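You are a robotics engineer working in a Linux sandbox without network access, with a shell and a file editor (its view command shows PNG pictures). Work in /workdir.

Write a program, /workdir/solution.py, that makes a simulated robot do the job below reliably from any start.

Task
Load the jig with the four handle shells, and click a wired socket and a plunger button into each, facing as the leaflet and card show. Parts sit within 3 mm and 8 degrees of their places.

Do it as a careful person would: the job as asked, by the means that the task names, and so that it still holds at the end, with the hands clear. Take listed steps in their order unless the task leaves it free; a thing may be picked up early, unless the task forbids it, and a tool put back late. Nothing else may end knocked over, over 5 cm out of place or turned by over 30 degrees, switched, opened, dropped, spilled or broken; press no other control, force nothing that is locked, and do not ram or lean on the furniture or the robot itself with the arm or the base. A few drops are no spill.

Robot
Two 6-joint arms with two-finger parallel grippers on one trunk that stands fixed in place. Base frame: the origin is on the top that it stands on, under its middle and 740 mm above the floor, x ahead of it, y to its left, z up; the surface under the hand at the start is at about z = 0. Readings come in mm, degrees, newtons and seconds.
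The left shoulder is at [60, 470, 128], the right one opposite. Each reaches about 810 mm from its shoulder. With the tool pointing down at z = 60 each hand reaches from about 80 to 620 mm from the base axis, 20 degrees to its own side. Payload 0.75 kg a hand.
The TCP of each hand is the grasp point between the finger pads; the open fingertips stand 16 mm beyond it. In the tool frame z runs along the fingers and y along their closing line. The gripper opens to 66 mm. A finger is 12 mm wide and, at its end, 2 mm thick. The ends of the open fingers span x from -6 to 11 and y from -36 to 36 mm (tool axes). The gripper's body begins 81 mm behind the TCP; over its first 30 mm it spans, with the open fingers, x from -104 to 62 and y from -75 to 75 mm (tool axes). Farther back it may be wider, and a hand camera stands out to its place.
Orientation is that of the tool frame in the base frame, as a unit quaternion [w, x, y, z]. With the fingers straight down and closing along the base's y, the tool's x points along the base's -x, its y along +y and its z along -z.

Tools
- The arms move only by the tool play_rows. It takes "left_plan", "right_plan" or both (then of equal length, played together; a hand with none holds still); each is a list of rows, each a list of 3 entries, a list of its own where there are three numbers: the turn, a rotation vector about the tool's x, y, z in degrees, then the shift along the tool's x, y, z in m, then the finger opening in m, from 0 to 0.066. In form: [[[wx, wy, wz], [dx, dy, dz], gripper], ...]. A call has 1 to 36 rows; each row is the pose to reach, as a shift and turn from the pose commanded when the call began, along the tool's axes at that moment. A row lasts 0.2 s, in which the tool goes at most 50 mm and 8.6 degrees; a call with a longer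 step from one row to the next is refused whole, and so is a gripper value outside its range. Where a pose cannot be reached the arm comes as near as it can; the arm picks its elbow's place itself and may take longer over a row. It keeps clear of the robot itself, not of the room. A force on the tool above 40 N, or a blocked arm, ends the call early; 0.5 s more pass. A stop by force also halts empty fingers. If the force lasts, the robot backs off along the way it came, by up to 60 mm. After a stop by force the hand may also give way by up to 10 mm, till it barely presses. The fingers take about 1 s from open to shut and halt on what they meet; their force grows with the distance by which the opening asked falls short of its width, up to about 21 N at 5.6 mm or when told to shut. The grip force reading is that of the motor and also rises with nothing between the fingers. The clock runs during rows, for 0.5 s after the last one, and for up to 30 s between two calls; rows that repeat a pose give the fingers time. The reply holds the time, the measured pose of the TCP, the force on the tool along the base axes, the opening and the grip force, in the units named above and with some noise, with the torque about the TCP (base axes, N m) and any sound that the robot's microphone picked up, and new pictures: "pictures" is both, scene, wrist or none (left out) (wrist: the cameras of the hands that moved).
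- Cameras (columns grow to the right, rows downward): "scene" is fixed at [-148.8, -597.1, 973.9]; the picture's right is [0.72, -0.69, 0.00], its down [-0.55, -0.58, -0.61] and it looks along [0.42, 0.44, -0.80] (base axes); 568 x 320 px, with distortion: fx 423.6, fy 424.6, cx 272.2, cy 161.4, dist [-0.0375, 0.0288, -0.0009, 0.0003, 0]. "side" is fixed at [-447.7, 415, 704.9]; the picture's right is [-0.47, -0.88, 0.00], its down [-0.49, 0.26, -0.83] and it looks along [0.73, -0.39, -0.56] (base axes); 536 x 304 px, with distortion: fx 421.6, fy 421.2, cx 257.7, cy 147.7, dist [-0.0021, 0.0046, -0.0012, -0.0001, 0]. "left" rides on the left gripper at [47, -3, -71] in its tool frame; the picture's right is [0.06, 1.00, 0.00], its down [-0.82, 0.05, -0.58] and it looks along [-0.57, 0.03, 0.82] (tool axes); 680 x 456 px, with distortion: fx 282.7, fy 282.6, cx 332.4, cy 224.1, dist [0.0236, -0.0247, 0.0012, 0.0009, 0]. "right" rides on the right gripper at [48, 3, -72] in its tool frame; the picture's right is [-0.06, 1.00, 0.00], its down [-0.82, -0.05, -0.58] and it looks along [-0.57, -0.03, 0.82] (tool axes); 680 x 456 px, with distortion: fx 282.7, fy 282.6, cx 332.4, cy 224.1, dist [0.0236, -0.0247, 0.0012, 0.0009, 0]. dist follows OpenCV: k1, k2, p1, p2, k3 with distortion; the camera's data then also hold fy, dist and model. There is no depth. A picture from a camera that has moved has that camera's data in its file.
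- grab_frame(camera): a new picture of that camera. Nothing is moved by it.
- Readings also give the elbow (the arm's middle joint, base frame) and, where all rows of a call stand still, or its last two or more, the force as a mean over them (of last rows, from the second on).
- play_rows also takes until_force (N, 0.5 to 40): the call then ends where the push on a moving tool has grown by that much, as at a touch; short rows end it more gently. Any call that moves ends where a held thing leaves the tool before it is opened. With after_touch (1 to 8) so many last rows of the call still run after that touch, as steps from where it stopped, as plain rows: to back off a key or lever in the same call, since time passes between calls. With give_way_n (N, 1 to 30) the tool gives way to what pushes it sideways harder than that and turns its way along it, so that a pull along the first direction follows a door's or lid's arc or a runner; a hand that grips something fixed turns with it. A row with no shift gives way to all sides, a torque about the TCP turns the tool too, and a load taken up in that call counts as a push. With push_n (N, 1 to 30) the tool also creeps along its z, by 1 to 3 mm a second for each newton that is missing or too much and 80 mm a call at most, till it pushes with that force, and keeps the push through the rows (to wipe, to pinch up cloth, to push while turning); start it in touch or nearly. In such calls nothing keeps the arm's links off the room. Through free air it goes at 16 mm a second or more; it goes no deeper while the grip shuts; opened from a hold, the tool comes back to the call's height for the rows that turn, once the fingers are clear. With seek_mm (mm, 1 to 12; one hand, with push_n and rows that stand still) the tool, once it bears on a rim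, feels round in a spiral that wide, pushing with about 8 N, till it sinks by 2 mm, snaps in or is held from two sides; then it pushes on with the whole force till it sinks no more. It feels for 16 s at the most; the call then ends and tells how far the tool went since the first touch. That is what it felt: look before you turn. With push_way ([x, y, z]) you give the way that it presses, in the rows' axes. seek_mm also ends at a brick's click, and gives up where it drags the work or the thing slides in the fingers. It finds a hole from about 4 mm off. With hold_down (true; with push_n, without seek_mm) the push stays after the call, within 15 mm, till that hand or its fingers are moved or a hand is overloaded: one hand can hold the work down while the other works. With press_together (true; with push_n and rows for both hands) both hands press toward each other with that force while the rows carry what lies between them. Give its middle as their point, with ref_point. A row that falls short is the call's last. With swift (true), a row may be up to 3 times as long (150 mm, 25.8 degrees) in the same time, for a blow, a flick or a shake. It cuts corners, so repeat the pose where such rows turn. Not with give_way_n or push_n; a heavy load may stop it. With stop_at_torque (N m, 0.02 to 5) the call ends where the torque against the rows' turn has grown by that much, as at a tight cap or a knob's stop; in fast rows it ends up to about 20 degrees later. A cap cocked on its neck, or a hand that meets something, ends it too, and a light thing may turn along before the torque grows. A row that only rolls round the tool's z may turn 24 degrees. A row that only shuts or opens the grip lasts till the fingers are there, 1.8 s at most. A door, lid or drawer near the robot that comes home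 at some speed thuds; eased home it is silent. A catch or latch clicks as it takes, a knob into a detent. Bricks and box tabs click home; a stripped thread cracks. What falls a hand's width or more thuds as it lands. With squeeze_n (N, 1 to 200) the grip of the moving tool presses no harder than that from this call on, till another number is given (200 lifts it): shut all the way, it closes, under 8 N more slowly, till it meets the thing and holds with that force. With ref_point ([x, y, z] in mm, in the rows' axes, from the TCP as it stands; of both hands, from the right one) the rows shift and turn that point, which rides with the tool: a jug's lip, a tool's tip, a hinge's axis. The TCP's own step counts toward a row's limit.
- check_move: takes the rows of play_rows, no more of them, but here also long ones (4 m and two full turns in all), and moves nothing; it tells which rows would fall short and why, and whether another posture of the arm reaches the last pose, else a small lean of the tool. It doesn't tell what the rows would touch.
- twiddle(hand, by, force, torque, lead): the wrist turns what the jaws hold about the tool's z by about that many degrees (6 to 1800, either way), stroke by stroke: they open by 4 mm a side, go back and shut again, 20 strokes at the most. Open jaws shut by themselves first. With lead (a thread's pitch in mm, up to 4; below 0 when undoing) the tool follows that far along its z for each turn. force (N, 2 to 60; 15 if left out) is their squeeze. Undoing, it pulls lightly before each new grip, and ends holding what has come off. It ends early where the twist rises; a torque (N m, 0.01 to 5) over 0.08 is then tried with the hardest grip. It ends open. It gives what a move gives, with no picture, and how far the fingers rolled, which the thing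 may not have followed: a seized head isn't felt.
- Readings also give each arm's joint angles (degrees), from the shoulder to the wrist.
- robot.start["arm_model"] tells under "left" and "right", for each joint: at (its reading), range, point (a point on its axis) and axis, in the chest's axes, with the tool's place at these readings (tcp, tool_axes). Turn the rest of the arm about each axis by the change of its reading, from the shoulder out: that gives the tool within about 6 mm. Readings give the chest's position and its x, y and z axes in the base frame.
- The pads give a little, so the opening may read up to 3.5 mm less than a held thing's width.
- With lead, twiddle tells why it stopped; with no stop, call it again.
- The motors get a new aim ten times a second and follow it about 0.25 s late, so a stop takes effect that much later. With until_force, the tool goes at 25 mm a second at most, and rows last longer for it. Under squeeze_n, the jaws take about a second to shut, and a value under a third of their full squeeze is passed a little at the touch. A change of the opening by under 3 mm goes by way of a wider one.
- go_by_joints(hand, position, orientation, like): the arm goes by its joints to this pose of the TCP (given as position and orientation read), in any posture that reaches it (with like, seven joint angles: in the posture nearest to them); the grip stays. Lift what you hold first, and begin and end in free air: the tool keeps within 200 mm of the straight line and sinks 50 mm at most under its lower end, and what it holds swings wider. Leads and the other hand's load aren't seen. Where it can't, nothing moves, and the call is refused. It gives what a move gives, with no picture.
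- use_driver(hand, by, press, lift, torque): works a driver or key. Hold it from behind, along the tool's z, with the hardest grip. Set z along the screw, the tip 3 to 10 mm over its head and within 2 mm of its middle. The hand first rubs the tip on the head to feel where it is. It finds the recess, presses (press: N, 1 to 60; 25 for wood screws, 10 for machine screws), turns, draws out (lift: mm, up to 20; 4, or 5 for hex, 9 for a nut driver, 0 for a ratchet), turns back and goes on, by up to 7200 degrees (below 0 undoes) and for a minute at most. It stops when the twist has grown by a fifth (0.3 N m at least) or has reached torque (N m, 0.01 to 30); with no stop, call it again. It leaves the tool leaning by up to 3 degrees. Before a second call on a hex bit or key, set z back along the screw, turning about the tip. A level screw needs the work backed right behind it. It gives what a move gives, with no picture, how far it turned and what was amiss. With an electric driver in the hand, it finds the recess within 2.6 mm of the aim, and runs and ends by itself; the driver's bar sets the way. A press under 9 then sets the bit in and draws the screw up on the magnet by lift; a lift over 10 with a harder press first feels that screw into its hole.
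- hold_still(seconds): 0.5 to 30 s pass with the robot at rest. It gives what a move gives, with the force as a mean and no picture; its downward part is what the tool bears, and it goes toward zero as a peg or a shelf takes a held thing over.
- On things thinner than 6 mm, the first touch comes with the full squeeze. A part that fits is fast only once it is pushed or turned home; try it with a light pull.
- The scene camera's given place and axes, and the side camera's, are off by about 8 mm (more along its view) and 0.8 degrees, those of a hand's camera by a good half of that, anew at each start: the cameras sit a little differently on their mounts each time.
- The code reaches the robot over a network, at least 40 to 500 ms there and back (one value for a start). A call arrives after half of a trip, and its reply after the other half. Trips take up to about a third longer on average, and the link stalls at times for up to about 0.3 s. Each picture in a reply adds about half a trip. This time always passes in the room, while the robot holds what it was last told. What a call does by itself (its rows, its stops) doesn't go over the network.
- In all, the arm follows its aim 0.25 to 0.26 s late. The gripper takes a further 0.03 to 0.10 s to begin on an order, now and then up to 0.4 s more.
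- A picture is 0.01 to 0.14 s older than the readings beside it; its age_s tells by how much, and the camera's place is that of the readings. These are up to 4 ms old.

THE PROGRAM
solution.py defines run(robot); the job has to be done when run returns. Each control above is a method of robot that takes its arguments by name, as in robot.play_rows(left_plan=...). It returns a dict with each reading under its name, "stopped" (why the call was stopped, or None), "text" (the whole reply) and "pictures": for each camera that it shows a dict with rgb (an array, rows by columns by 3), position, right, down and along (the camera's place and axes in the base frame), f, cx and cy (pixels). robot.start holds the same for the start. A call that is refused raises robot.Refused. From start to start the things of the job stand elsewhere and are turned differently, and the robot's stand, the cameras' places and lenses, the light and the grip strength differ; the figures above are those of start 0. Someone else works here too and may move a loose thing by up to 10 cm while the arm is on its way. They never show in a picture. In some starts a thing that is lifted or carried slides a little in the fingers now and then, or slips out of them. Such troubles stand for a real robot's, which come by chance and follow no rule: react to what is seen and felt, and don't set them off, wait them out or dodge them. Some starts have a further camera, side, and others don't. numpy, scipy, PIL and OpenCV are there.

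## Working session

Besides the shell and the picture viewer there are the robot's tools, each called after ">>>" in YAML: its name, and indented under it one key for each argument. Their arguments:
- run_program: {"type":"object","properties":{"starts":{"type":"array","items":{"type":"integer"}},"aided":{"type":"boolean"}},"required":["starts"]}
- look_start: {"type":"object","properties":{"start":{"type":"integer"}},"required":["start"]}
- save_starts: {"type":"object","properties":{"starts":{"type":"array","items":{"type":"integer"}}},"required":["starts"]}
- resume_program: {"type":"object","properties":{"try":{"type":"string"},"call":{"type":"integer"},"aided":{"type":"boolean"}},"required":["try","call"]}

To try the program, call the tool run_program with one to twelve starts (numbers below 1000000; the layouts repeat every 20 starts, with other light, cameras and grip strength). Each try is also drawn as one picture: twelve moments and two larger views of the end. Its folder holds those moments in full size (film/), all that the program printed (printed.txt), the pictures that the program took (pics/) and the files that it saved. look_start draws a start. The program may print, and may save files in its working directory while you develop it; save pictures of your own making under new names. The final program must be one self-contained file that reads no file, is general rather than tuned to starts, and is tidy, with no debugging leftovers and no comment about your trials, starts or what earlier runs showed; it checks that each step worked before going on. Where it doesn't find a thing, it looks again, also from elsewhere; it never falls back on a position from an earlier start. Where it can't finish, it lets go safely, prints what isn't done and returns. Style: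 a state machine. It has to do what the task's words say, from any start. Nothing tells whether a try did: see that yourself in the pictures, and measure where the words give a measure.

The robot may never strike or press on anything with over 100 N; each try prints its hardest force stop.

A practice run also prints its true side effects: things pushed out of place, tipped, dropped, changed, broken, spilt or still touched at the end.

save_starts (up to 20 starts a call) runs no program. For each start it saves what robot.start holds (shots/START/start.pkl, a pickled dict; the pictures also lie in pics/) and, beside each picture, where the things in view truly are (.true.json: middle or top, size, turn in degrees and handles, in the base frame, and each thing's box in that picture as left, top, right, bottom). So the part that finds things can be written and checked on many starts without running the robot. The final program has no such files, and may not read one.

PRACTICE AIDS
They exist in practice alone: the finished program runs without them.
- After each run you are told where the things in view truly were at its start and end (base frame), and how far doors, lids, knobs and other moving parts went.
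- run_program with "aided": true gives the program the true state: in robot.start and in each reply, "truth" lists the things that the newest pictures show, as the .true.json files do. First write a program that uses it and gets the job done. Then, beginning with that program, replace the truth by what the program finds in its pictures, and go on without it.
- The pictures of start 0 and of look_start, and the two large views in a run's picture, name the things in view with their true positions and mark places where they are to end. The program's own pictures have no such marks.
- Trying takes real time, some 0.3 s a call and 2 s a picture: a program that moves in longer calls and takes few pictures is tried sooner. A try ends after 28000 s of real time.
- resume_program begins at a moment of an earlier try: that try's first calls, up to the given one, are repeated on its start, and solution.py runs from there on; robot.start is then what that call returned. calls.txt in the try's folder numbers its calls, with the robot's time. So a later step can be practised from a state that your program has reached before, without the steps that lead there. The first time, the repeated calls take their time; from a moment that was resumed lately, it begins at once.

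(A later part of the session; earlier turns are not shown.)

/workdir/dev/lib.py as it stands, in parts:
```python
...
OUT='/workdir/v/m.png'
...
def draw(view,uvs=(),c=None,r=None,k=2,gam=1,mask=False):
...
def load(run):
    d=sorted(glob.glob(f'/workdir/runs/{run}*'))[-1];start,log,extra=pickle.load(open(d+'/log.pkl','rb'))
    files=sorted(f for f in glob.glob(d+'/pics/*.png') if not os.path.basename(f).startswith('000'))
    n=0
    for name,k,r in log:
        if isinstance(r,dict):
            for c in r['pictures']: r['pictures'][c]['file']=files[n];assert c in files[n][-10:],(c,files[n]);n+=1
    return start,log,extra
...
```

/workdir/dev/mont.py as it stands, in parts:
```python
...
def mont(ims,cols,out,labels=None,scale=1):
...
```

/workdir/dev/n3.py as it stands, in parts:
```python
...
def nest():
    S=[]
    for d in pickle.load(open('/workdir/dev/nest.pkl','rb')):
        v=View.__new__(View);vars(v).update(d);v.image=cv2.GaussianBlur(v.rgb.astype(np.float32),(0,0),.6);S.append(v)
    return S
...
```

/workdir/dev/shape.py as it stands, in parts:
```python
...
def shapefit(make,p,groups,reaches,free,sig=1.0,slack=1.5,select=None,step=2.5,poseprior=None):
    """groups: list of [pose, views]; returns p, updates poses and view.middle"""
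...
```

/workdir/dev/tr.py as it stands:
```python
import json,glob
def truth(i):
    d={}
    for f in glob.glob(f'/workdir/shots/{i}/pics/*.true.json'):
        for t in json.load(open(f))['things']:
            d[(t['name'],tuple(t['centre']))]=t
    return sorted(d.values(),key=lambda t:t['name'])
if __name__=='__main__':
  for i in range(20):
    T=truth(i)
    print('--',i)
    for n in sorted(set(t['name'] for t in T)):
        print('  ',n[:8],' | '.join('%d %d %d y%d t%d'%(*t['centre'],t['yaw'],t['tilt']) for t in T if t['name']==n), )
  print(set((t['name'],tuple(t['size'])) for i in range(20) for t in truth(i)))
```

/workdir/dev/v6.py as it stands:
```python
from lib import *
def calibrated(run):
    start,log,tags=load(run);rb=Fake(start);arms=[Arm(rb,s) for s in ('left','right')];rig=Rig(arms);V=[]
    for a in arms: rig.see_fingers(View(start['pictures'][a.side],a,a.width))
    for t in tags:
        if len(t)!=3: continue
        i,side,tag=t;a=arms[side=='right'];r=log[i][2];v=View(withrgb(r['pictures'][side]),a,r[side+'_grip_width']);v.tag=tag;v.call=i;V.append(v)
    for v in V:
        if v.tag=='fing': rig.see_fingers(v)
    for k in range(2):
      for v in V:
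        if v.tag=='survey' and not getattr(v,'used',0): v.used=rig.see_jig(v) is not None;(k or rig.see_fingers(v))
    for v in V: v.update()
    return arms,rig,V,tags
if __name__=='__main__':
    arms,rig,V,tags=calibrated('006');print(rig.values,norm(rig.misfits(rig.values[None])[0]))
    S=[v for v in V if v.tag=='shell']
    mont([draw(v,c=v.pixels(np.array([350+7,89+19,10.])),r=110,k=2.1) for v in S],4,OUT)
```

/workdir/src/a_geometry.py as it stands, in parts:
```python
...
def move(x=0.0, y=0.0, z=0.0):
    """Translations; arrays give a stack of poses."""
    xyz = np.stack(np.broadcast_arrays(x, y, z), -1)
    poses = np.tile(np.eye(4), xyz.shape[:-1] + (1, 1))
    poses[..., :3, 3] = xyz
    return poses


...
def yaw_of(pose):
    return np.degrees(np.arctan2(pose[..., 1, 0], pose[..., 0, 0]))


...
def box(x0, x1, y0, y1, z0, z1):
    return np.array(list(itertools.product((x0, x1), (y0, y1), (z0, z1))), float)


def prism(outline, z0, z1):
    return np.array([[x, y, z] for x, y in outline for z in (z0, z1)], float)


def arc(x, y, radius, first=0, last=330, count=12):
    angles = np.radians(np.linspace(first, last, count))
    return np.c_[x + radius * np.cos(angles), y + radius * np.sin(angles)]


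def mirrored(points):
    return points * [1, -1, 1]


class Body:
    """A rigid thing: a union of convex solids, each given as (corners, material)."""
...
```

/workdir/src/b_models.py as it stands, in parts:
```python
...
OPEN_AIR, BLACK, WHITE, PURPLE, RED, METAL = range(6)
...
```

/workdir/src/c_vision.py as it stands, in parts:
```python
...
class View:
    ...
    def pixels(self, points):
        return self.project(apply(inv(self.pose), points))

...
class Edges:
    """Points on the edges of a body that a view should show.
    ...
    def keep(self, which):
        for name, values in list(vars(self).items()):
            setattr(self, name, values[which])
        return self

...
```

View /workdir/v/m.png

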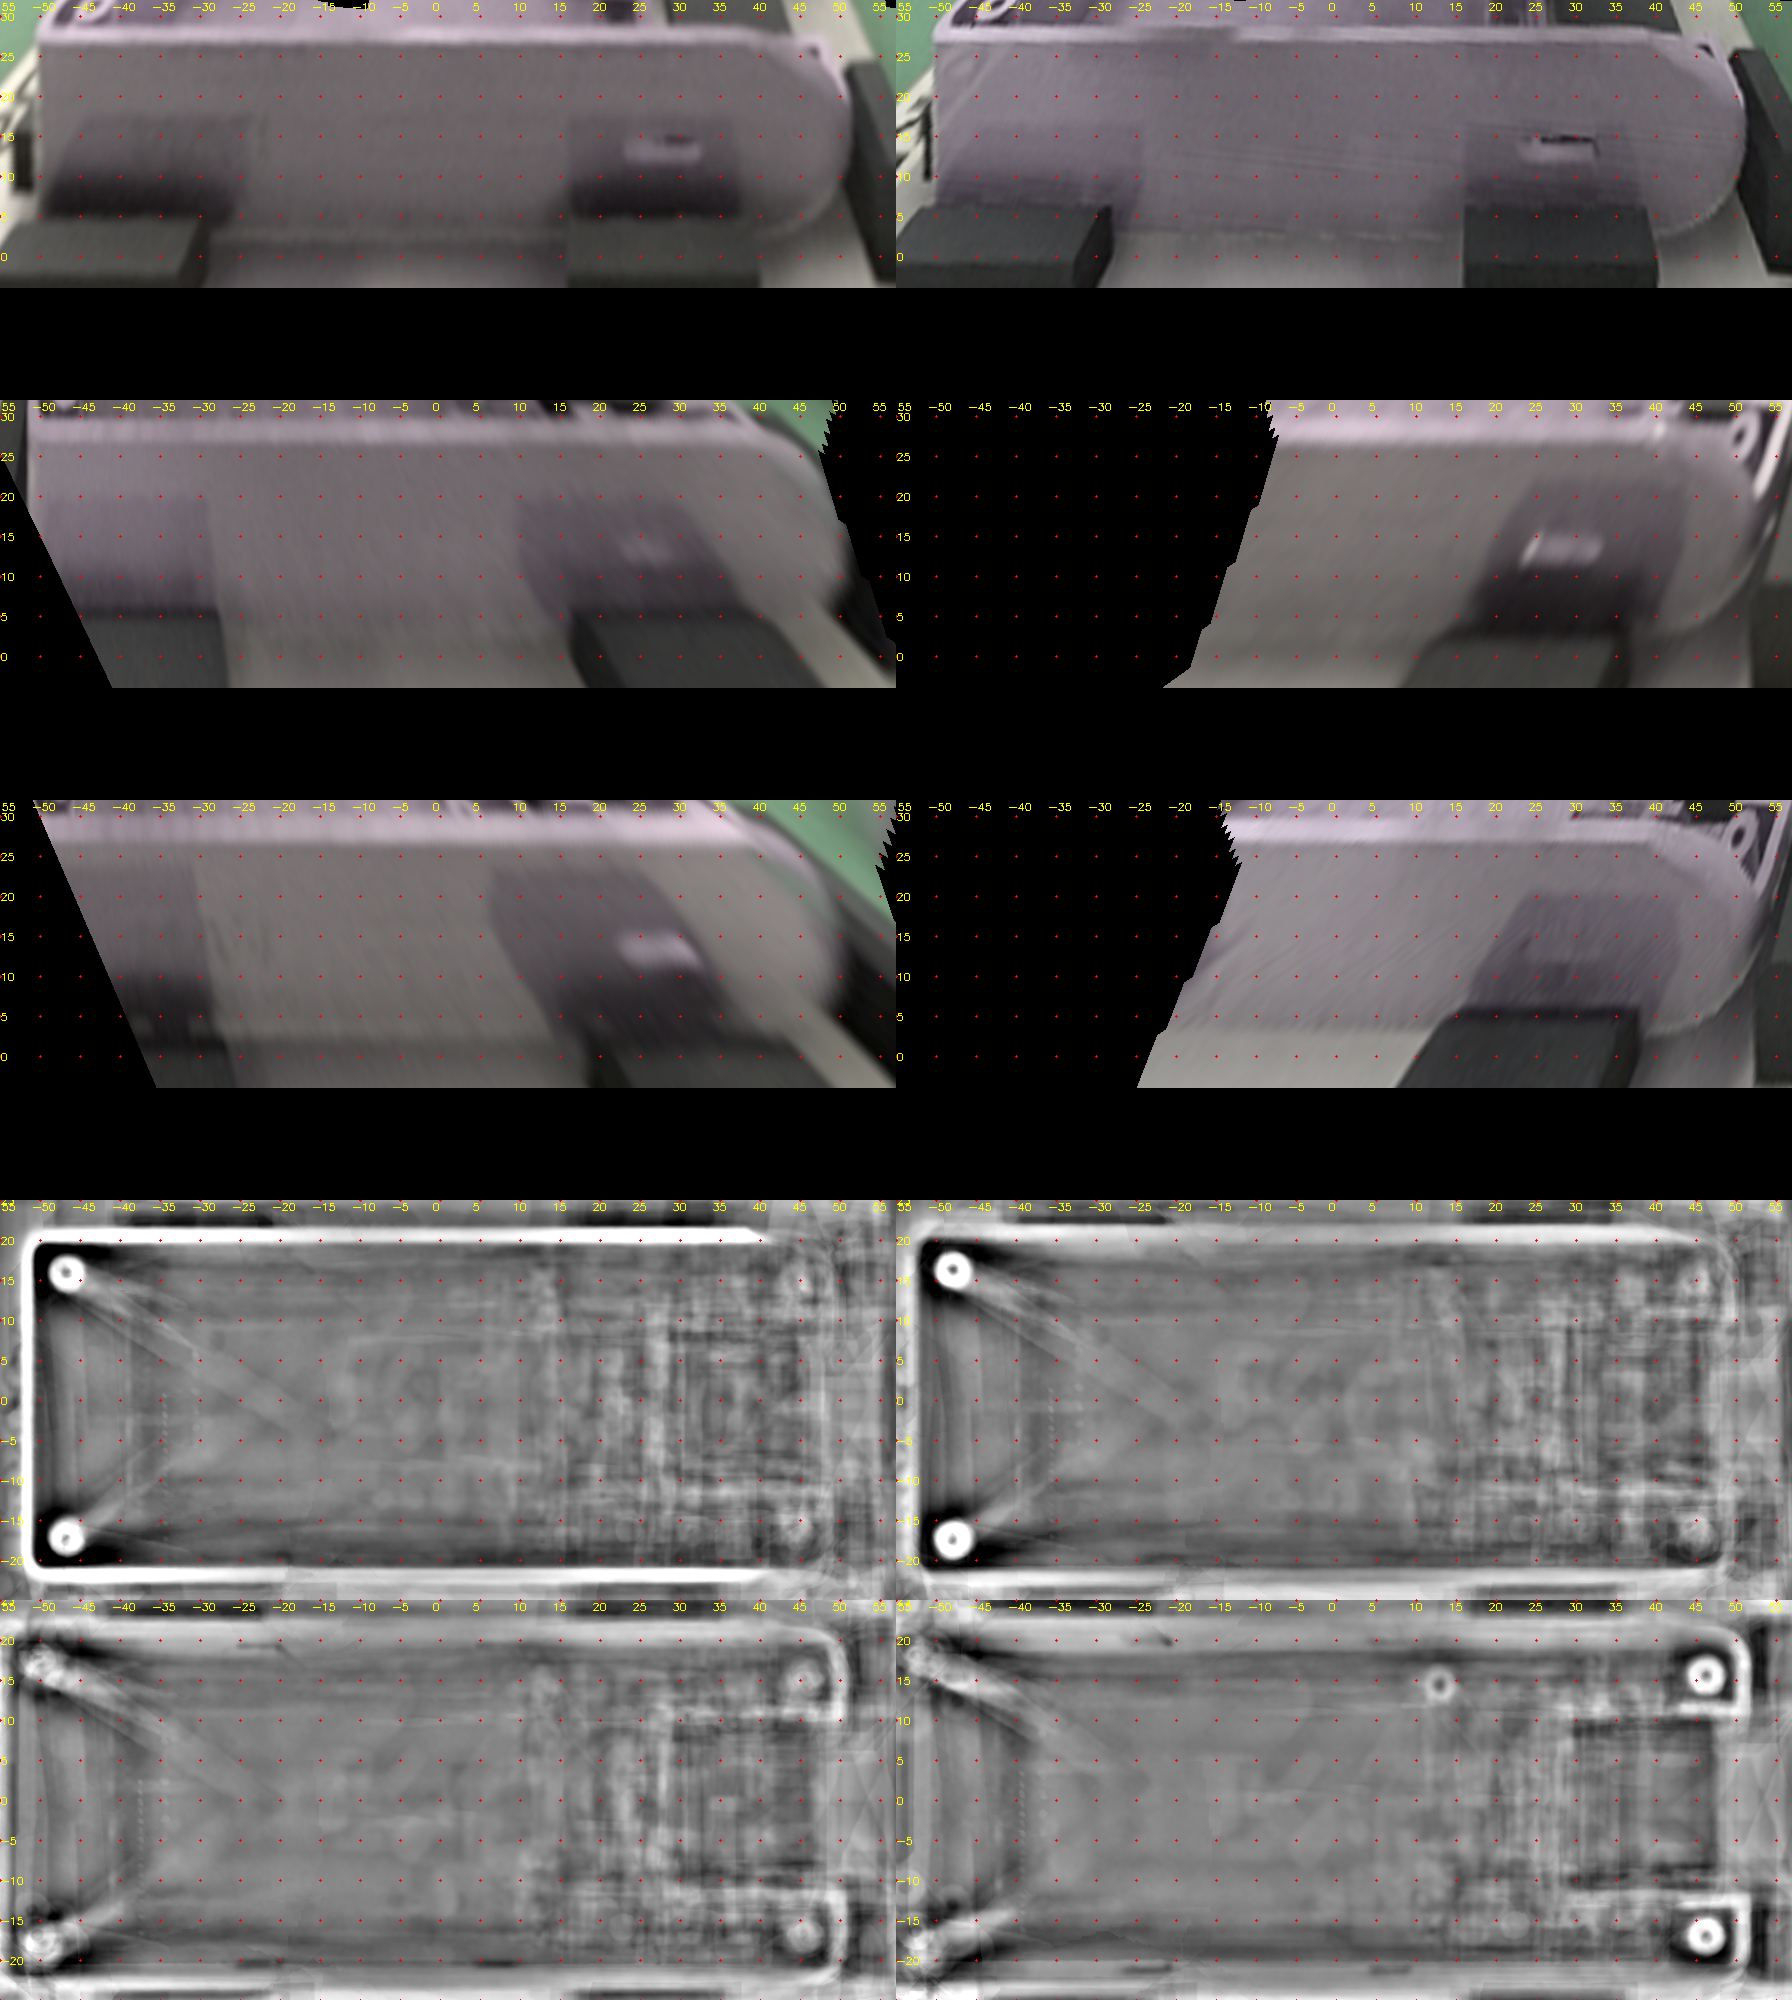

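```bash
cd /workdir/dev; cat > n6.py <<'E'
from shape import *
from n3 import nest
S=nest()
def side(prof,y0,y1): return np.array([[x,y,z] for x,z in prof for y in (y0,y1)],float)
def make(p):
    g=type('o',(),p)
    nose=arc(g.nx,13.5,13.5,-90,90,7)
    half=[side(np.r_[[(-50,0),(-50,g.H)],nose*[1,g.H/27]],g.wi,g.wo),
      prism(arc(g.rbx,g.rby,g.rbr,0,315,8),1,g.rbz),prism(arc(g.fbx,g.fby,g.fbr,0,315,8),1,g.fbz),
      box(g.e0,g.e1,g.f0,20.3,5,g.ez),box(g.c1,g.n0,g.f0,g.f1,0,g.ez),box(g.n1,g.e0+.1,g.f0,g.f1,1,g.ez),box(g.n0-.1,g.n1+.1,g.f0,g.f1,0,g.nz)]
    one=[box(g.r0,g.r1,-20,20,0,g.H),box(-51,g.c0+.1,-20.3,20.3,0,1.8),box(g.c0,g.c1,-g.f1,g.f1,0,g.cz),prism(arc(g.px,g.py,g.pr,0,315,8),1,g.pz),
      box(g.s0,g.s1,-g.sy1,g.sy1,1,g.sz),box(g.s1,g.c0,g.sy0,g.sy1,1,g.sz),box(g.s1,g.c0,-g.sy1,-g.sy0,1,g.sz),
      box(g.b0,g.b1,-20.3,g.by0,1,g.bz),box(g.b2,g.b3,-20.3,g.by0,1,g.bz),box(g.b1,g.b2,g.by1,g.by0,1,g.bz)]
    return [(c,PURPLE) for c in half+[mirrored(c) for c in half]+one]
p=dict(nx=39,H=27,wi=20.2,wo=22,rbx=-47,rby=16.6,rbr=2.3,rbz=26.5,fbx=46.5,fby=16.5,fbr=2.4,fbz=18,e0=50.6,e1=52.4,f0=11.5,f1=13.3,ez=17,c0=27.5,c1=29.2,cz=7.5,n0=35,n1=43,nz=11.5,r0=-52.5,r1=-50.7,px=12.7,py=15.5,pr=2.1,pz=16,
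 s0=19.1,s1=20.1,sy0=6.7,sy1=7.9,sz=7.2,b0=12.6,b1=13.7,b2=26,b3=27.1,by0=-7.3,by1=-8.3,bz=6)
def sel(e):
    return (e.outward[:,2]>.5)&(e.points[:,2]>4)
G=[[move(0,-.55,0),S]]
p=shapefit(make,p,G,(2.5,2,2,1.5,1.5,1.5),list(p),.5,slack=.3,select=sel,poseprior=[.3,.5,.01,.01,.01,1])
print(G[0][0][:3,3],yaw_of(G[0][0]));B=Body(make(p));F=G[0][0]
ims=[]
for i in (1,3,8,13,18,20):
    e=Edges(B,F,S[i],step=2);e.keep(sel(e));ims.append(draw(S[i],[e.pixels],S[i].pixels(np.array([18.,0,10])),110,3,.7))
mont(ims,3,OUT)
E
python n6.py
```

```text
score 0.70 nx=38.72 H=26.94 wi=20.38 wo=22.05 rbx=-47.35 rby=16.77 rbr=2.26 rbz=25.94 fbx=46.58 fby=16.49 fbr=2.45 fbz=17.41 e0=50.66 e1=52.50 f0=11.64 f1=13.09 ez=16.41 c0=27.75 c1=29.37 cz=7.55 n0=34.68 n1=43.63 nz=11.12 r0=-52.24 r1=-50.98 px=12.79 py=15.47 pr=2.24 pz=16.42 s0=19.00 s1=20.03 sy0=6.44 sy1=7.82 sz=7.16 b0=12.60 b1=13.53 b2=26.19 b3=27.00 by0=-7.58 by1=-8.31 bz=6.33
[-0.08 -0.66 -0.  ] -0.021679355535955895
```

View /workdir/v/m.png

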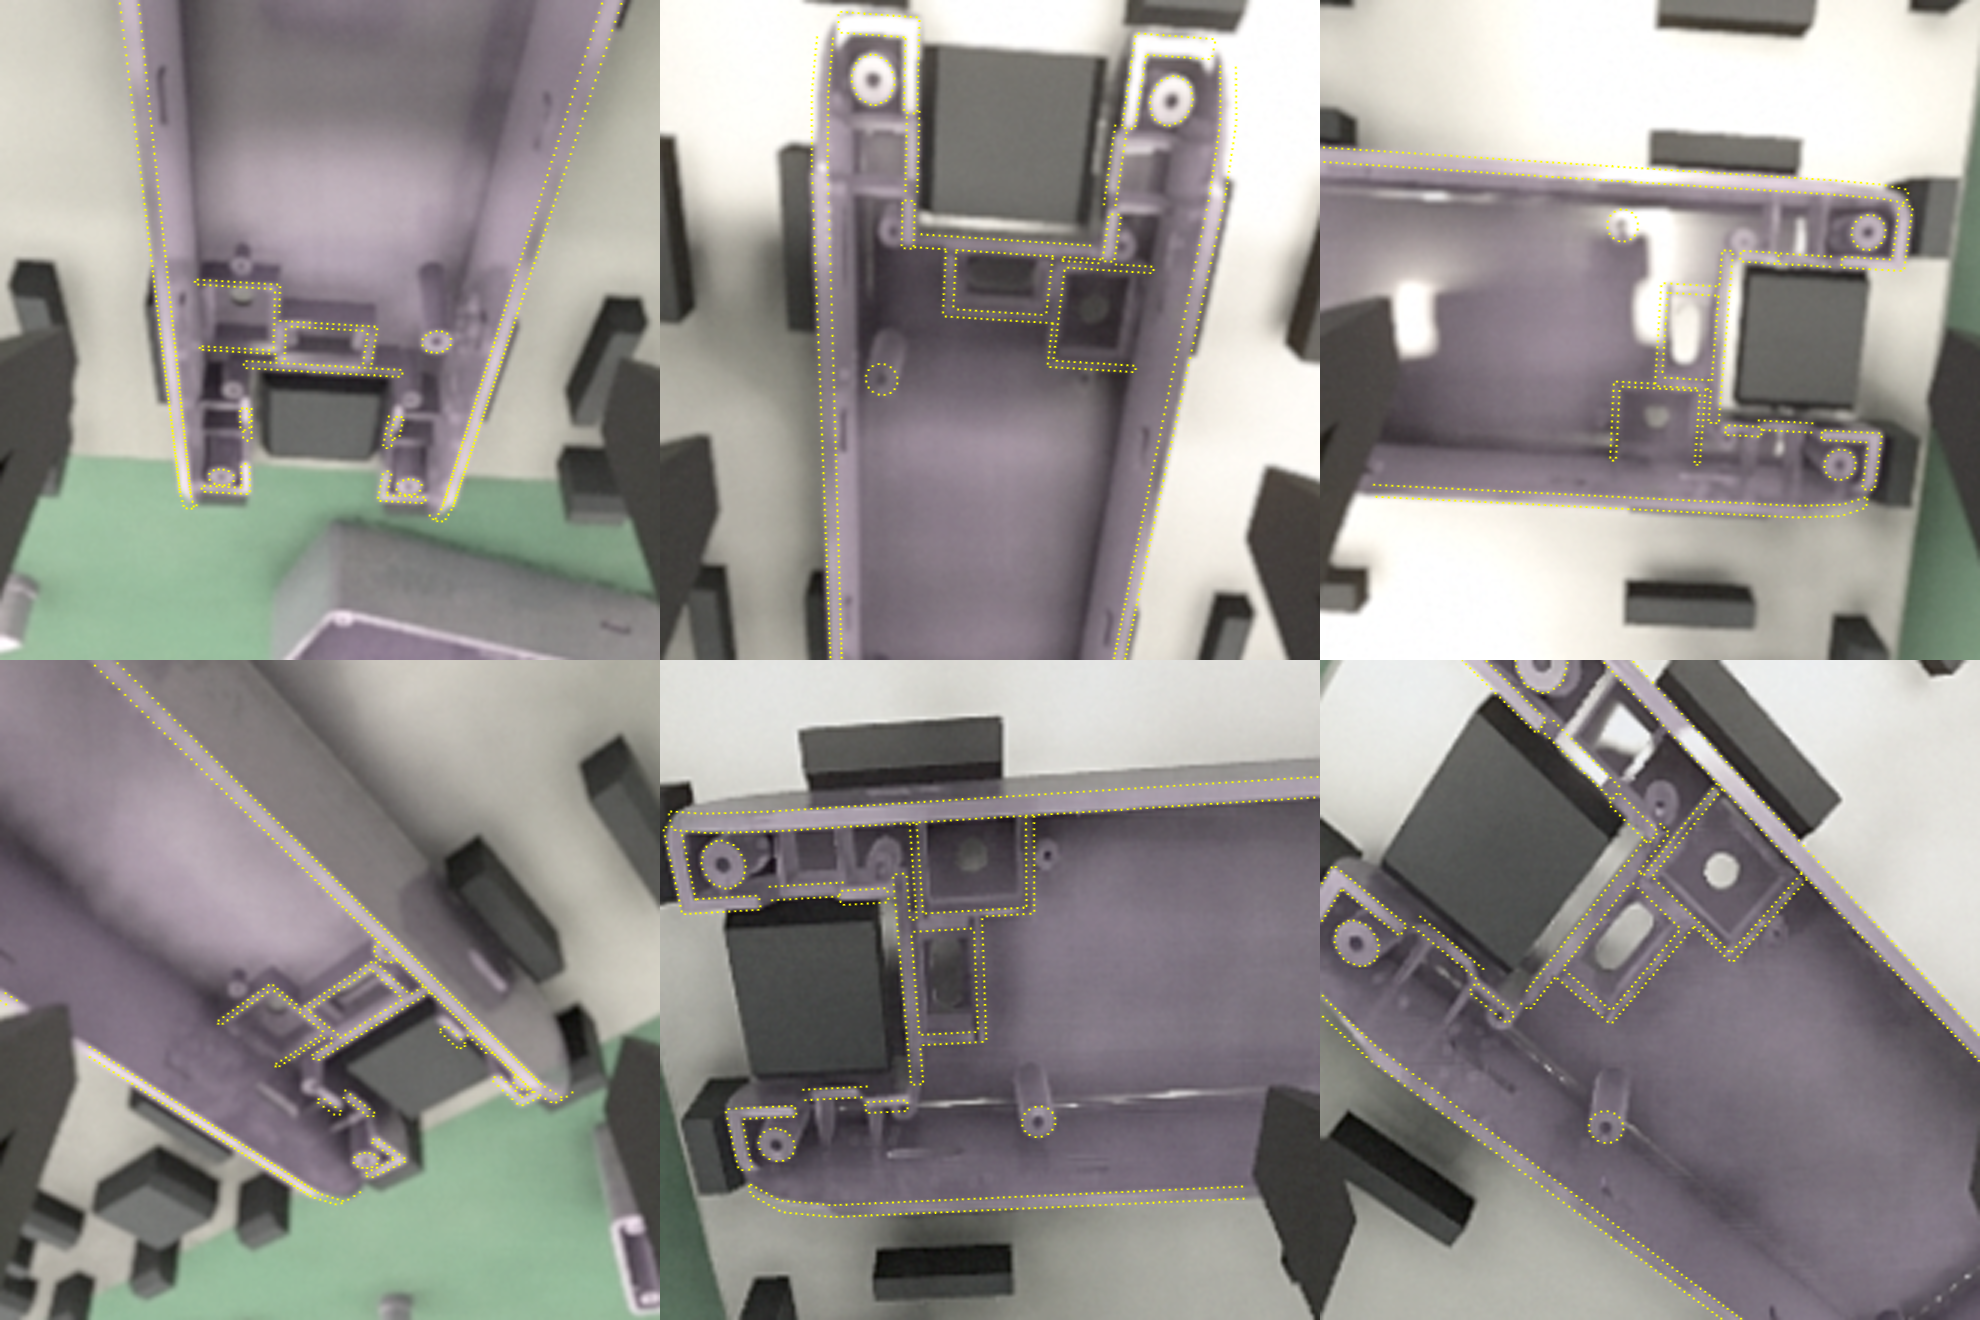

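```bash
cd /workdir; tail -4 runs/007_start13/calls.txt | cut -c1-200; head -3 runs/007_start13/calls.txt | cut -c1-200; python dev/tr.py | cut -c1-230; cat runs/007_start13/printed.txt | head; python - <<'E'
import json
print(json.load(open('/workdir/shots/13/pics/000_scene.true.json')))
E
```

```text
324 486.5 s play_rows
325 487.5 s play_rows
326 491.1 s play_rows
327 493.2 s play_rows
1 2.8 s play_rows
2 4.5 s play_rows
3 7.1 s play_rows
-- 0
   detail c 597 -458 133 y-78 t0
   handle s 99 61 14 y-104 t0 | 571 277 14 y103 t0 | 311 87 25 y-86 t3 | 457 235 24 y-97 t0
   leaflet 640 -41 133 y-86 t0
   long par 225 -332 14 y-73 t0
   narrow f 355 239 8 y-93 t0
   plunger  235 -405 10 y-175 t0 | 476 -279 10 y30 t0 | 441 -426 10 y8 t0 | 322 -49 20 y132 t0
   wired so 457 -234 2 y178 t29 | 232 4 7 y-146 t12 | 179 -119 2 y-41 t29 | 146 -63 2 y0 t29
-- 1
   detail c 666 -297 133 y-90 t0
   handle s 129 26 14 y150 t0 | 175 291 24 y-86 t0 | 280 287 24 y-94 t0 | 475 22 14 y119 t0
   leaflet 644 83 133 y-88 t0
   long par 233 -267 14 y-113 t0
   narrow f 246 293 8 y-96 t0
   plunger  329 -121 20 y-94 t0 | 411 -363 10 y-1 t0 | 336 -92 20 y62 t0 | 386 -334 10 y97 t0
   wired so 442 -190 2 y65 t29 | 229 -55 2 y-96 t29 | 148 -190 2 y-24 t29 | 454 -249 2 y95 t29
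-- 2
   detail c 602 -258 133 y-94 t0
   handle s 99 261 14 y-147 t0 | 239 335 24 y-159 t0 | 363 384 24 y-3 t0 | 367 189 19 y61 t8
   leaflet 597 110 133 y-92 t0
   long par 282 -204 14 y-93 t0
   narrow f 299 348 8 y-92 t0
   plunger  399 3 10 y112 t0 | 109 -91 10 y167 t0 | 176 15 4 y91 t91 | 268 -311 10 y159 t0
   wired so 428 -235 2 y61 t29 | 133 -252 2 y-81 t29 | 346 -82 7 y2 t12 | 238 -294 2 y-172 t29
-- 3
   detail c 616 -341 133 y-80 t0
   handle s 579 374 14 y-79 t0 | 275 386 24 y1 t0 | 180 146 14 y-33 t0 | 400 210 21 y-27 t10
   leaflet 650 50 133 y-92 t0
   long par 379 -224 14 y-100 t0
   narrow f 343 378 8 y-81 t0
   plunger  233 -189 10 y175 t0 | 213 -160 10 y-81 t0 | 468 2 10 y-128 t0 | 421 96 10 y-86 t0
   wired so 247 -260 8 y-78 t157 | 489 -70 2 y154 t29 | 203 -121 2 y118 t29 | 492 -273 17 y-138 t90
-- 4
   detail c 578 -410 133 y-99 t0
   handle s 74 86 14 y176 t0 | 147 259 24 y-118 t0 | 258 239 24 y-93 t0 | 326 238 24 y-99 t0
   leaflet 590 -48 133 y-91 t0
   long par 337 -323 14 y-87 t0
   narrow f 224 244 8 y-95 t0
   plunger  264 -153 20 y-132 t0 | 438 -39 10 y-18 t0 | 239 -13 20 y7 t0 | 286 -65 20 y-42 t0
   wired so 412 -260 17 y50 t90 | 125 -35 2 y27 t29 | 168 -268 2 y-70 t29 | 329 -138 20 y169 t11
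-- 5
   handle s 231 257 24 y-170 t0 | 158 34 19 y63 t15 | 336 285 24 y96 t0 | 394 73 14 y171 t0
   leaflet 581 -48 133 y-93 t0
   long par 340 -340 14 y-124 t0
   narrow f 234 262 8 y-83 t0
   plunger  188 -395 10 y-46 t0 | 166 -48 10 y134 t0 | 366 -7 10 y-136 t0 | 165 -148 10 y24 t0
   wired so 405 -115 2 y-122 t29 | 122 -216 2 y-2 t29 | 275 -158 12 y-179 t29 | 249 -317 9 y-72 t50
-- 6
   detail c 559 -418 133 y-89 t0
   handle s 65 103 14 y-178 t0 | 485 258 14 y125 t0 | 292 134 19 y2 t14 | 359 235 24 y-92 t0
   leaflet 511 -45 133 y-90 t0
   long par 232 -304 14 y-93 t0
   narrow f 257 230 8 y-88 t0
   plunger  251 -226 10 y60 t0 | 348 -78 10 y-94 t0 | 396 -289 10 y-102 t0 | 239 -400 10 y-40 t0
   wired so 326 -229 2 y148 t29 | 322 -94 3 y-143 t65 | 46 -334 2 y36 t29 | 364 -193 2 y-27 t29
-- 7
   handle s 430 269 14 y-106 t0 | 109 31 14 y-90 t0 | 265 273 24 y-154 t0 | 396 121 14 y167 t0
   leaflet 582 -44 133 y-86 t0
   long par 282 -304 14 y-93 t0
   narrow f 216 249 8 y-86 t0
   plunger  424 -196 10 y62 t0 | 221 -79 20 y61 t0 | 347 -168 4 y-90 t91
   wired so 368 -114 2 y167 t29 | 282 -94 17 y-117 t12 | 361 -206 2 y169 t29 | 382 1 3 y-99 t65
-- 8
   detail c 541 -423 133 y-78 t0
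   handle s 212 216 24 y-82 t0 | 394 105 14 y-160 t0 | 59 183 14 y-1 t0 | 425 335 14 y-179 t0
   leaflet 596 -31 133 y-85 t0
   long par 282 -304 14 y-93 t0
   narrow f 313 226 8 y-86 t0
   plunger  244 -25 20 y178 t0 | 312 -65 20 y149 t0
   wired so 221 -386 2 y-51 t29 | 400 -216 2 y157 t29 | 329 -130 7 y-25 t12 | 246 -188 12 y-89 t29
-- 9
   detail c 574 -426 133 y-76 t0
   handle s 133 -38 14 y-1 t0 | 320 305 24 y-94 t0 | 458 116 14 y-104 t0 | 396 313 24 y72 t0
   leaflet 650 31 133 y-90 t0
   long par 332 -254 14 y-93 t0
   narrow f 354 301 8 y-91 t0
   plunger  342 -370 10 y-37 t0 | 403 -110 4 y-78 t91 | 488 7 10 y35 t0 | 166 -199 10 y174 t0
   wired so 161 -109 2 y-43 t29 | 223 -85 2 y73 t29 | 394 -370 2 y-98 t29
-- 10
   detail c 542 -456 133 y-87 t0
   handle s 158 -39 19 y-122 t8 | 174 104 21 y-154 t9 | 392 108 14 y-150 t0 | 383 275 24 y-84 t0
   leaflet 588 -33 133 y-86 t0
   long par 236 -260 14 y-93 t0
   narrow f 283 256 8 y-80 t0
   plunger  112 -147 10 y141 t0 | 365 -156 10 y149 t0 | 232 -266 22 y75 t0
   wired so 412 -257 2 y-58 t29 | 171 -225 14 y150 t29 | 414 -42 2 y12 t29 | 306 -394 2 y-85 t29
-- 11
   detail c 618 -401 133 y-69 t0
   handle s 328 164 24 y-156 t0 | 213 95 19 y107 t10 | 276 335 24 y152 t0 | 504 374 14 y43 t0
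   leaflet 625 -3 133 y-90 t0
   long par 356 -299 14 y-89 t0
   narrow f 274 323 8 y-101 t0
   plunger  364 18 20 y-113 t0 | 300 -183 10 y93 t0 | 205 -159 10 y117 t0 | 361 -12 20 y108 t0
   wired so 286 49 16 y-55 t14 | 447 -268 8 y-19 t8 | 236 -333 2 y-142 t29 | 161 -206 2 y88 t29
-- 12
   detail c 655 -378 133 y-94 t0
   handle s 197 98 18 y-153 t7 | 553 289 14 y-105 t0 | 431 -27 18 y-29 t7 | 382 265 24 y-101 t0
   leaflet 637 -26 133 y-83 t0
   long par 332 -304 14 y-93 t0
   narrow f 335 274 8 y-85 t0
   plunger  468 -398 10 y108 t0 | 201 -405 10 y129 t0 | 256 -55 20 y-11 t0 | 324 -414 10 y-142 t0
   wired so 198 -276 2 y4 t29 | 172 -216 2 y-55 t29 | 427 -212 2 y-117 t29 | 429 -135 2 y158 t29
-- 13
   detail c 533 -390 133 y-86 t0
   handle s 28 189 14 y105 t0 | 223 282 24 y-91 t0 | 291 278 24 y-86 t0 | 350 89 14 y70 t0
   leaflet 529 31 133 y-85 t0
   long par 238 -243 14 y-101 t0
   narrow f 257 280 8 y-88 t0
   plunger  368 -261 10 y-134 t0 | 354 -221 10 y97 t0 | 314 -330 4 y-44 t92 | 352 -38 10 y121 t0
   wired so 127 -110 2 y-100 t29 | 332 -103 2 y-75 t29 | 191 -353 2 y58 t29 | 123 -262 2 y-159 t29
-- 14
   detail c 452 -433 133 y-120 t0
   handle s 154 99 19 y-147 t7 | 309 253 24 y-140 t0 | 398 129 14 y46 t0 | 404 262 24 y-87 t0
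   leaflet 592 30 133 y-85 t0
   long par 194 -268 14 y-87 t0
   narrow f 303 250 8 y-83 t0
   plunger  288 -290 10 y111 t0 | 403 -135 10 y35 t0 | 415 -195 10 y-100 t0 | 173 -371 10 y-58 t0
   wired so 115 -148 2 y16 t29 | 273 -165 12 y41 t29 | 421 -243 2 y116 t29 | 245 -396 2 y100 t29
-- 15
   detail c 617 -382 133 y-79 t0
   handle s 136 297 24 y-81 t0 | 418 167 19 y-178 t18 | 271 309 24 y-83 t0 | 339 319 24 y-89 t0
   leaflet 646 77 133 y-84 t0
   long par 332 -254 14 y-93 t0
   narrow f 237 309 8 y-85 t0
   plunger  239 -322 10 y91 t0 | 404 8 10 y-75 t0 | 341 -375 10 y45 t0 | 223 -45 10 y-161 t0
   wired so 346 61 15 y13 t19 | 197 24 2 y172 t29 | 286 60 12 y70 t29 | 347 -328 2 y-100 t29
-- 16
   detail c 509 -455 133 y-98 t0
   handle s 175 5 14 y98 t0 | 200 161 18 y-46 t15 | 345 307 24 y-101 t0 | 447 133 14 y-58 t0
   leaflet 618 74 133 y-91 t0
   long par 384 -226 14 y-79 t0
   narrow f 312 318 8 y-103 t0
   plunger  407 -5 10 y-23 t0 | 203 -252 10 y27 t0 | 490 -254 10 y-167 t0 | 341 -342 10 y32 t0
   wired so 460 -60 2 y-177 t29 | 211 -104 2 y-36 t29 | 311 -32 12 y16 t29 | 362 -191 8 y106 t8
-- 17
   detail c 551 -326 133 y-83 t0
   handle s 201 68 19 y169 t7 | 111 250 14 y-102 t0 | 436 159 14 y-84 t0 | 392 439 14 y9 t0
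   leaflet 630 51 133 y-91 t0
   long par 332 -204 14 y-93 t0
   narrow f 288 320 8 y-81 t0
   plunger  342 -54 20 y144 t0 | 437 -120 10 y6 t0 | 327 -3 20 y-81 t0 | 420 -309 10 y99 t0
   wired so 201 -121 2 y-78 t29 | 213 -78 8 y68 t157 | 285 42 14 y-86 t24 | 475 25 2 y-153 t29
-- 18
   detail c 590 -376 133 y-92 t0
   handle s 397 152 22 y140 t9 | 103 262 14 y-116 t0 | 389 282 24 y-88 t0 | 576 315 14 y-58 t0
   leaflet 639 8 133 y-90 t0
   long par 332 -254 14 y-93 t0
   narrow f 355 285 8 y-90 t0
   plunger  441 -130 10 y-3 t0 | 469 -345 10 y-92 t0 | 286 -93 15 y-107 t91
   wired so 227 -161 6 y159 t90 | 455 23 2 y-177 t29 | 294 43 12 y111 t29
-- 19
   handle s 266 81 19 y-48 t8 | 216 233 24 y-114 t0 | -104 75 14 y-113 t0 | 410 245 14 y67 t0
   leaflet 477 -49 133 y-89 t0
   long par 182 -304 14 y-93 t0
   narrow f 207 230 8 y-88 t0
   plunger  254 -83 4 y-73 t91 | 187 -87 20 y-139 t0 | 312 -15 10 y16 t0 | 79 -94 10 y179 t0
   wired so 308 -218 2 y42 t29 | 280 -106 2 y14 t29 | 214 -458 2 y113 t29 | 335 -341 2 y130 t29
{('handle shell', (105.0, 44.0, 27.0)), ('plunger button', (11.0, 9.0, 19.0)), ('detail card', (220.0, 193.0, 265.0)), ('leaflet', (420.0, 193.0, 265.0)), ('long parts block', (100.0, 174.0, 28.0)), ('narrow foam tray', (150.0, 29
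{'time_s': 0.0, 'things': [{'name': 'handle shell', 'centre': [28.0, 189.0, 14.0], 'size': [105.0, 44.0, 27.0], 'yaw': 105.0, 'tilt': 0, 'foot_top_z': [0.0, 27.0], 'box': [143, 171, 185, 199]}, {'name': 'handle shell', 'centre': [223.0, 282.0, 24.0], 'size': [105.0, 44.0, 27.0], 'yaw': -91.0, 'tilt': 0, 'foot_top_z': [10.0, 37.0], 'box': [165, 99, 202, 131]}, {'name': 'handle shell', 'centre': [291.0, 278.0, 24.0], 'size': [105.0, 44.0, 27.0], 'yaw': -86.0, 'tilt': 0, 'foot_top_z': [10.0, 37.0], 'box': [181, 85, 218, 114]}, {'name': 'handle shell', 'centre': [350.0, 89.0, 14.0], 'size': [105.0, 44.0, 27.0], 'yaw': 70.0, 'tilt': 0, 'foot_top_z': [0.0, 27.0], 'box': [248, 104, 279, 138]}, {'name': 'wired socket', 'centre': [127.0, -110.0, 2.0], 'size': [34.0, 21.0, 19.0], 'yaw': -100.0, 'tilt': 29, 'foot_top_z': [-14.0, 19.0], 'box': [271, 211, 280, 225]}, {'name': 'plunger button', 'centre': [368.0, -261.0, 10.0], 'size': [11.0, 9.0, 19.0], 'yaw': -134.0, 'tilt': 0, 'foot_top_z': [0.0, 19.0]}, {'name': 'wired socket', 'centre': [332.0, -103.0, 2.0], 'size': [34.0, 21.0, 19.0], 'yaw': -75.0, 'tilt': 29, 'foot_top_z': [-14.0, 19.0], 'box': [309, 155, 321, 165]}, {'name': 'plunger button', 'centre': [354.0, -221.0, 10.0], 'size': [11.0, 9.0, 19.0], 'yaw': 97.0, 'tilt': 0, 'foot_top_z': [0.0, 19.0], 'box': [353, 172, 358, 178]}, {'name': 'wired socket', 'centre': [191.0, -353.0, 2.0], 'size': [34.0, 21.0, 19.0], 'yaw': 58.0, 'tilt': 29, 'foot_top_z': [-14.0, 19.0], 'box': [363, 244, 369, 260]}, {'name': 'plunger button', 'centre': [314.0, -330.0, 4.0], 'size': [11.0, 9.0, 19.0], 'yaw': -44.0, 'tilt': 92, 'foot_top_z': [0.0, 9.0], 'box': [379, 205, 385, 213]}, {'name': 'wired socket', 'centre': [123.0, -262.0, 2.0], 'size': [34.0, 21.0, 19.0], 'yaw': -159.0, 'tilt': 29, 'foot_top_z':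 [-14.0, 19.0], 'box': [317, 246, 327, 260]}, {'name': 'plunger button', 'centre': [352.0, -38.0, 10.0], 'size': [11.0, 9.0, 19.0], 'yaw': 121.0, 'tilt': 0, 'foot_top_z': [0.0, 19.0]}, {'name': 'leaflet', 'centre': [529.0, 31.0, 133.0], 'size': [420.0, 193.0, 265.0], 'yaw': -85.0, 'tilt': 0, 'foot_top_z': [0.0, 265.0], 'box': [238, -8, 407, 145]}, {'name': 'long parts block', 'centre': [238.0, -243.0, 14.0], 'size': [100.0, 174.0, 28.0], 'yaw': -101.0, 'tilt': 0, 'foot_top_z': [0.0, 28.0], 'box': [304, 179, 375, 249]}, {'name': 'detail card', 'centre': [533.0, -390.0, 133.0], 'size': [220.0, 193.0, 265.0], 'yaw': -86.0, 'tilt': 0, 'foot_top_z': [0.0, 265.0], 'box': [388, 72, 533, 208]}, {'name': 'narrow foam tray', 'centre': [257.0, 280.0, 8.0], 'size': [150.0, 290.0, 16.0], 'yaw': -88.0, 'tilt': 0, 'foot_top_z': [0.0, 16.0], 'box': [143, 67, 240, 159]}]}
```

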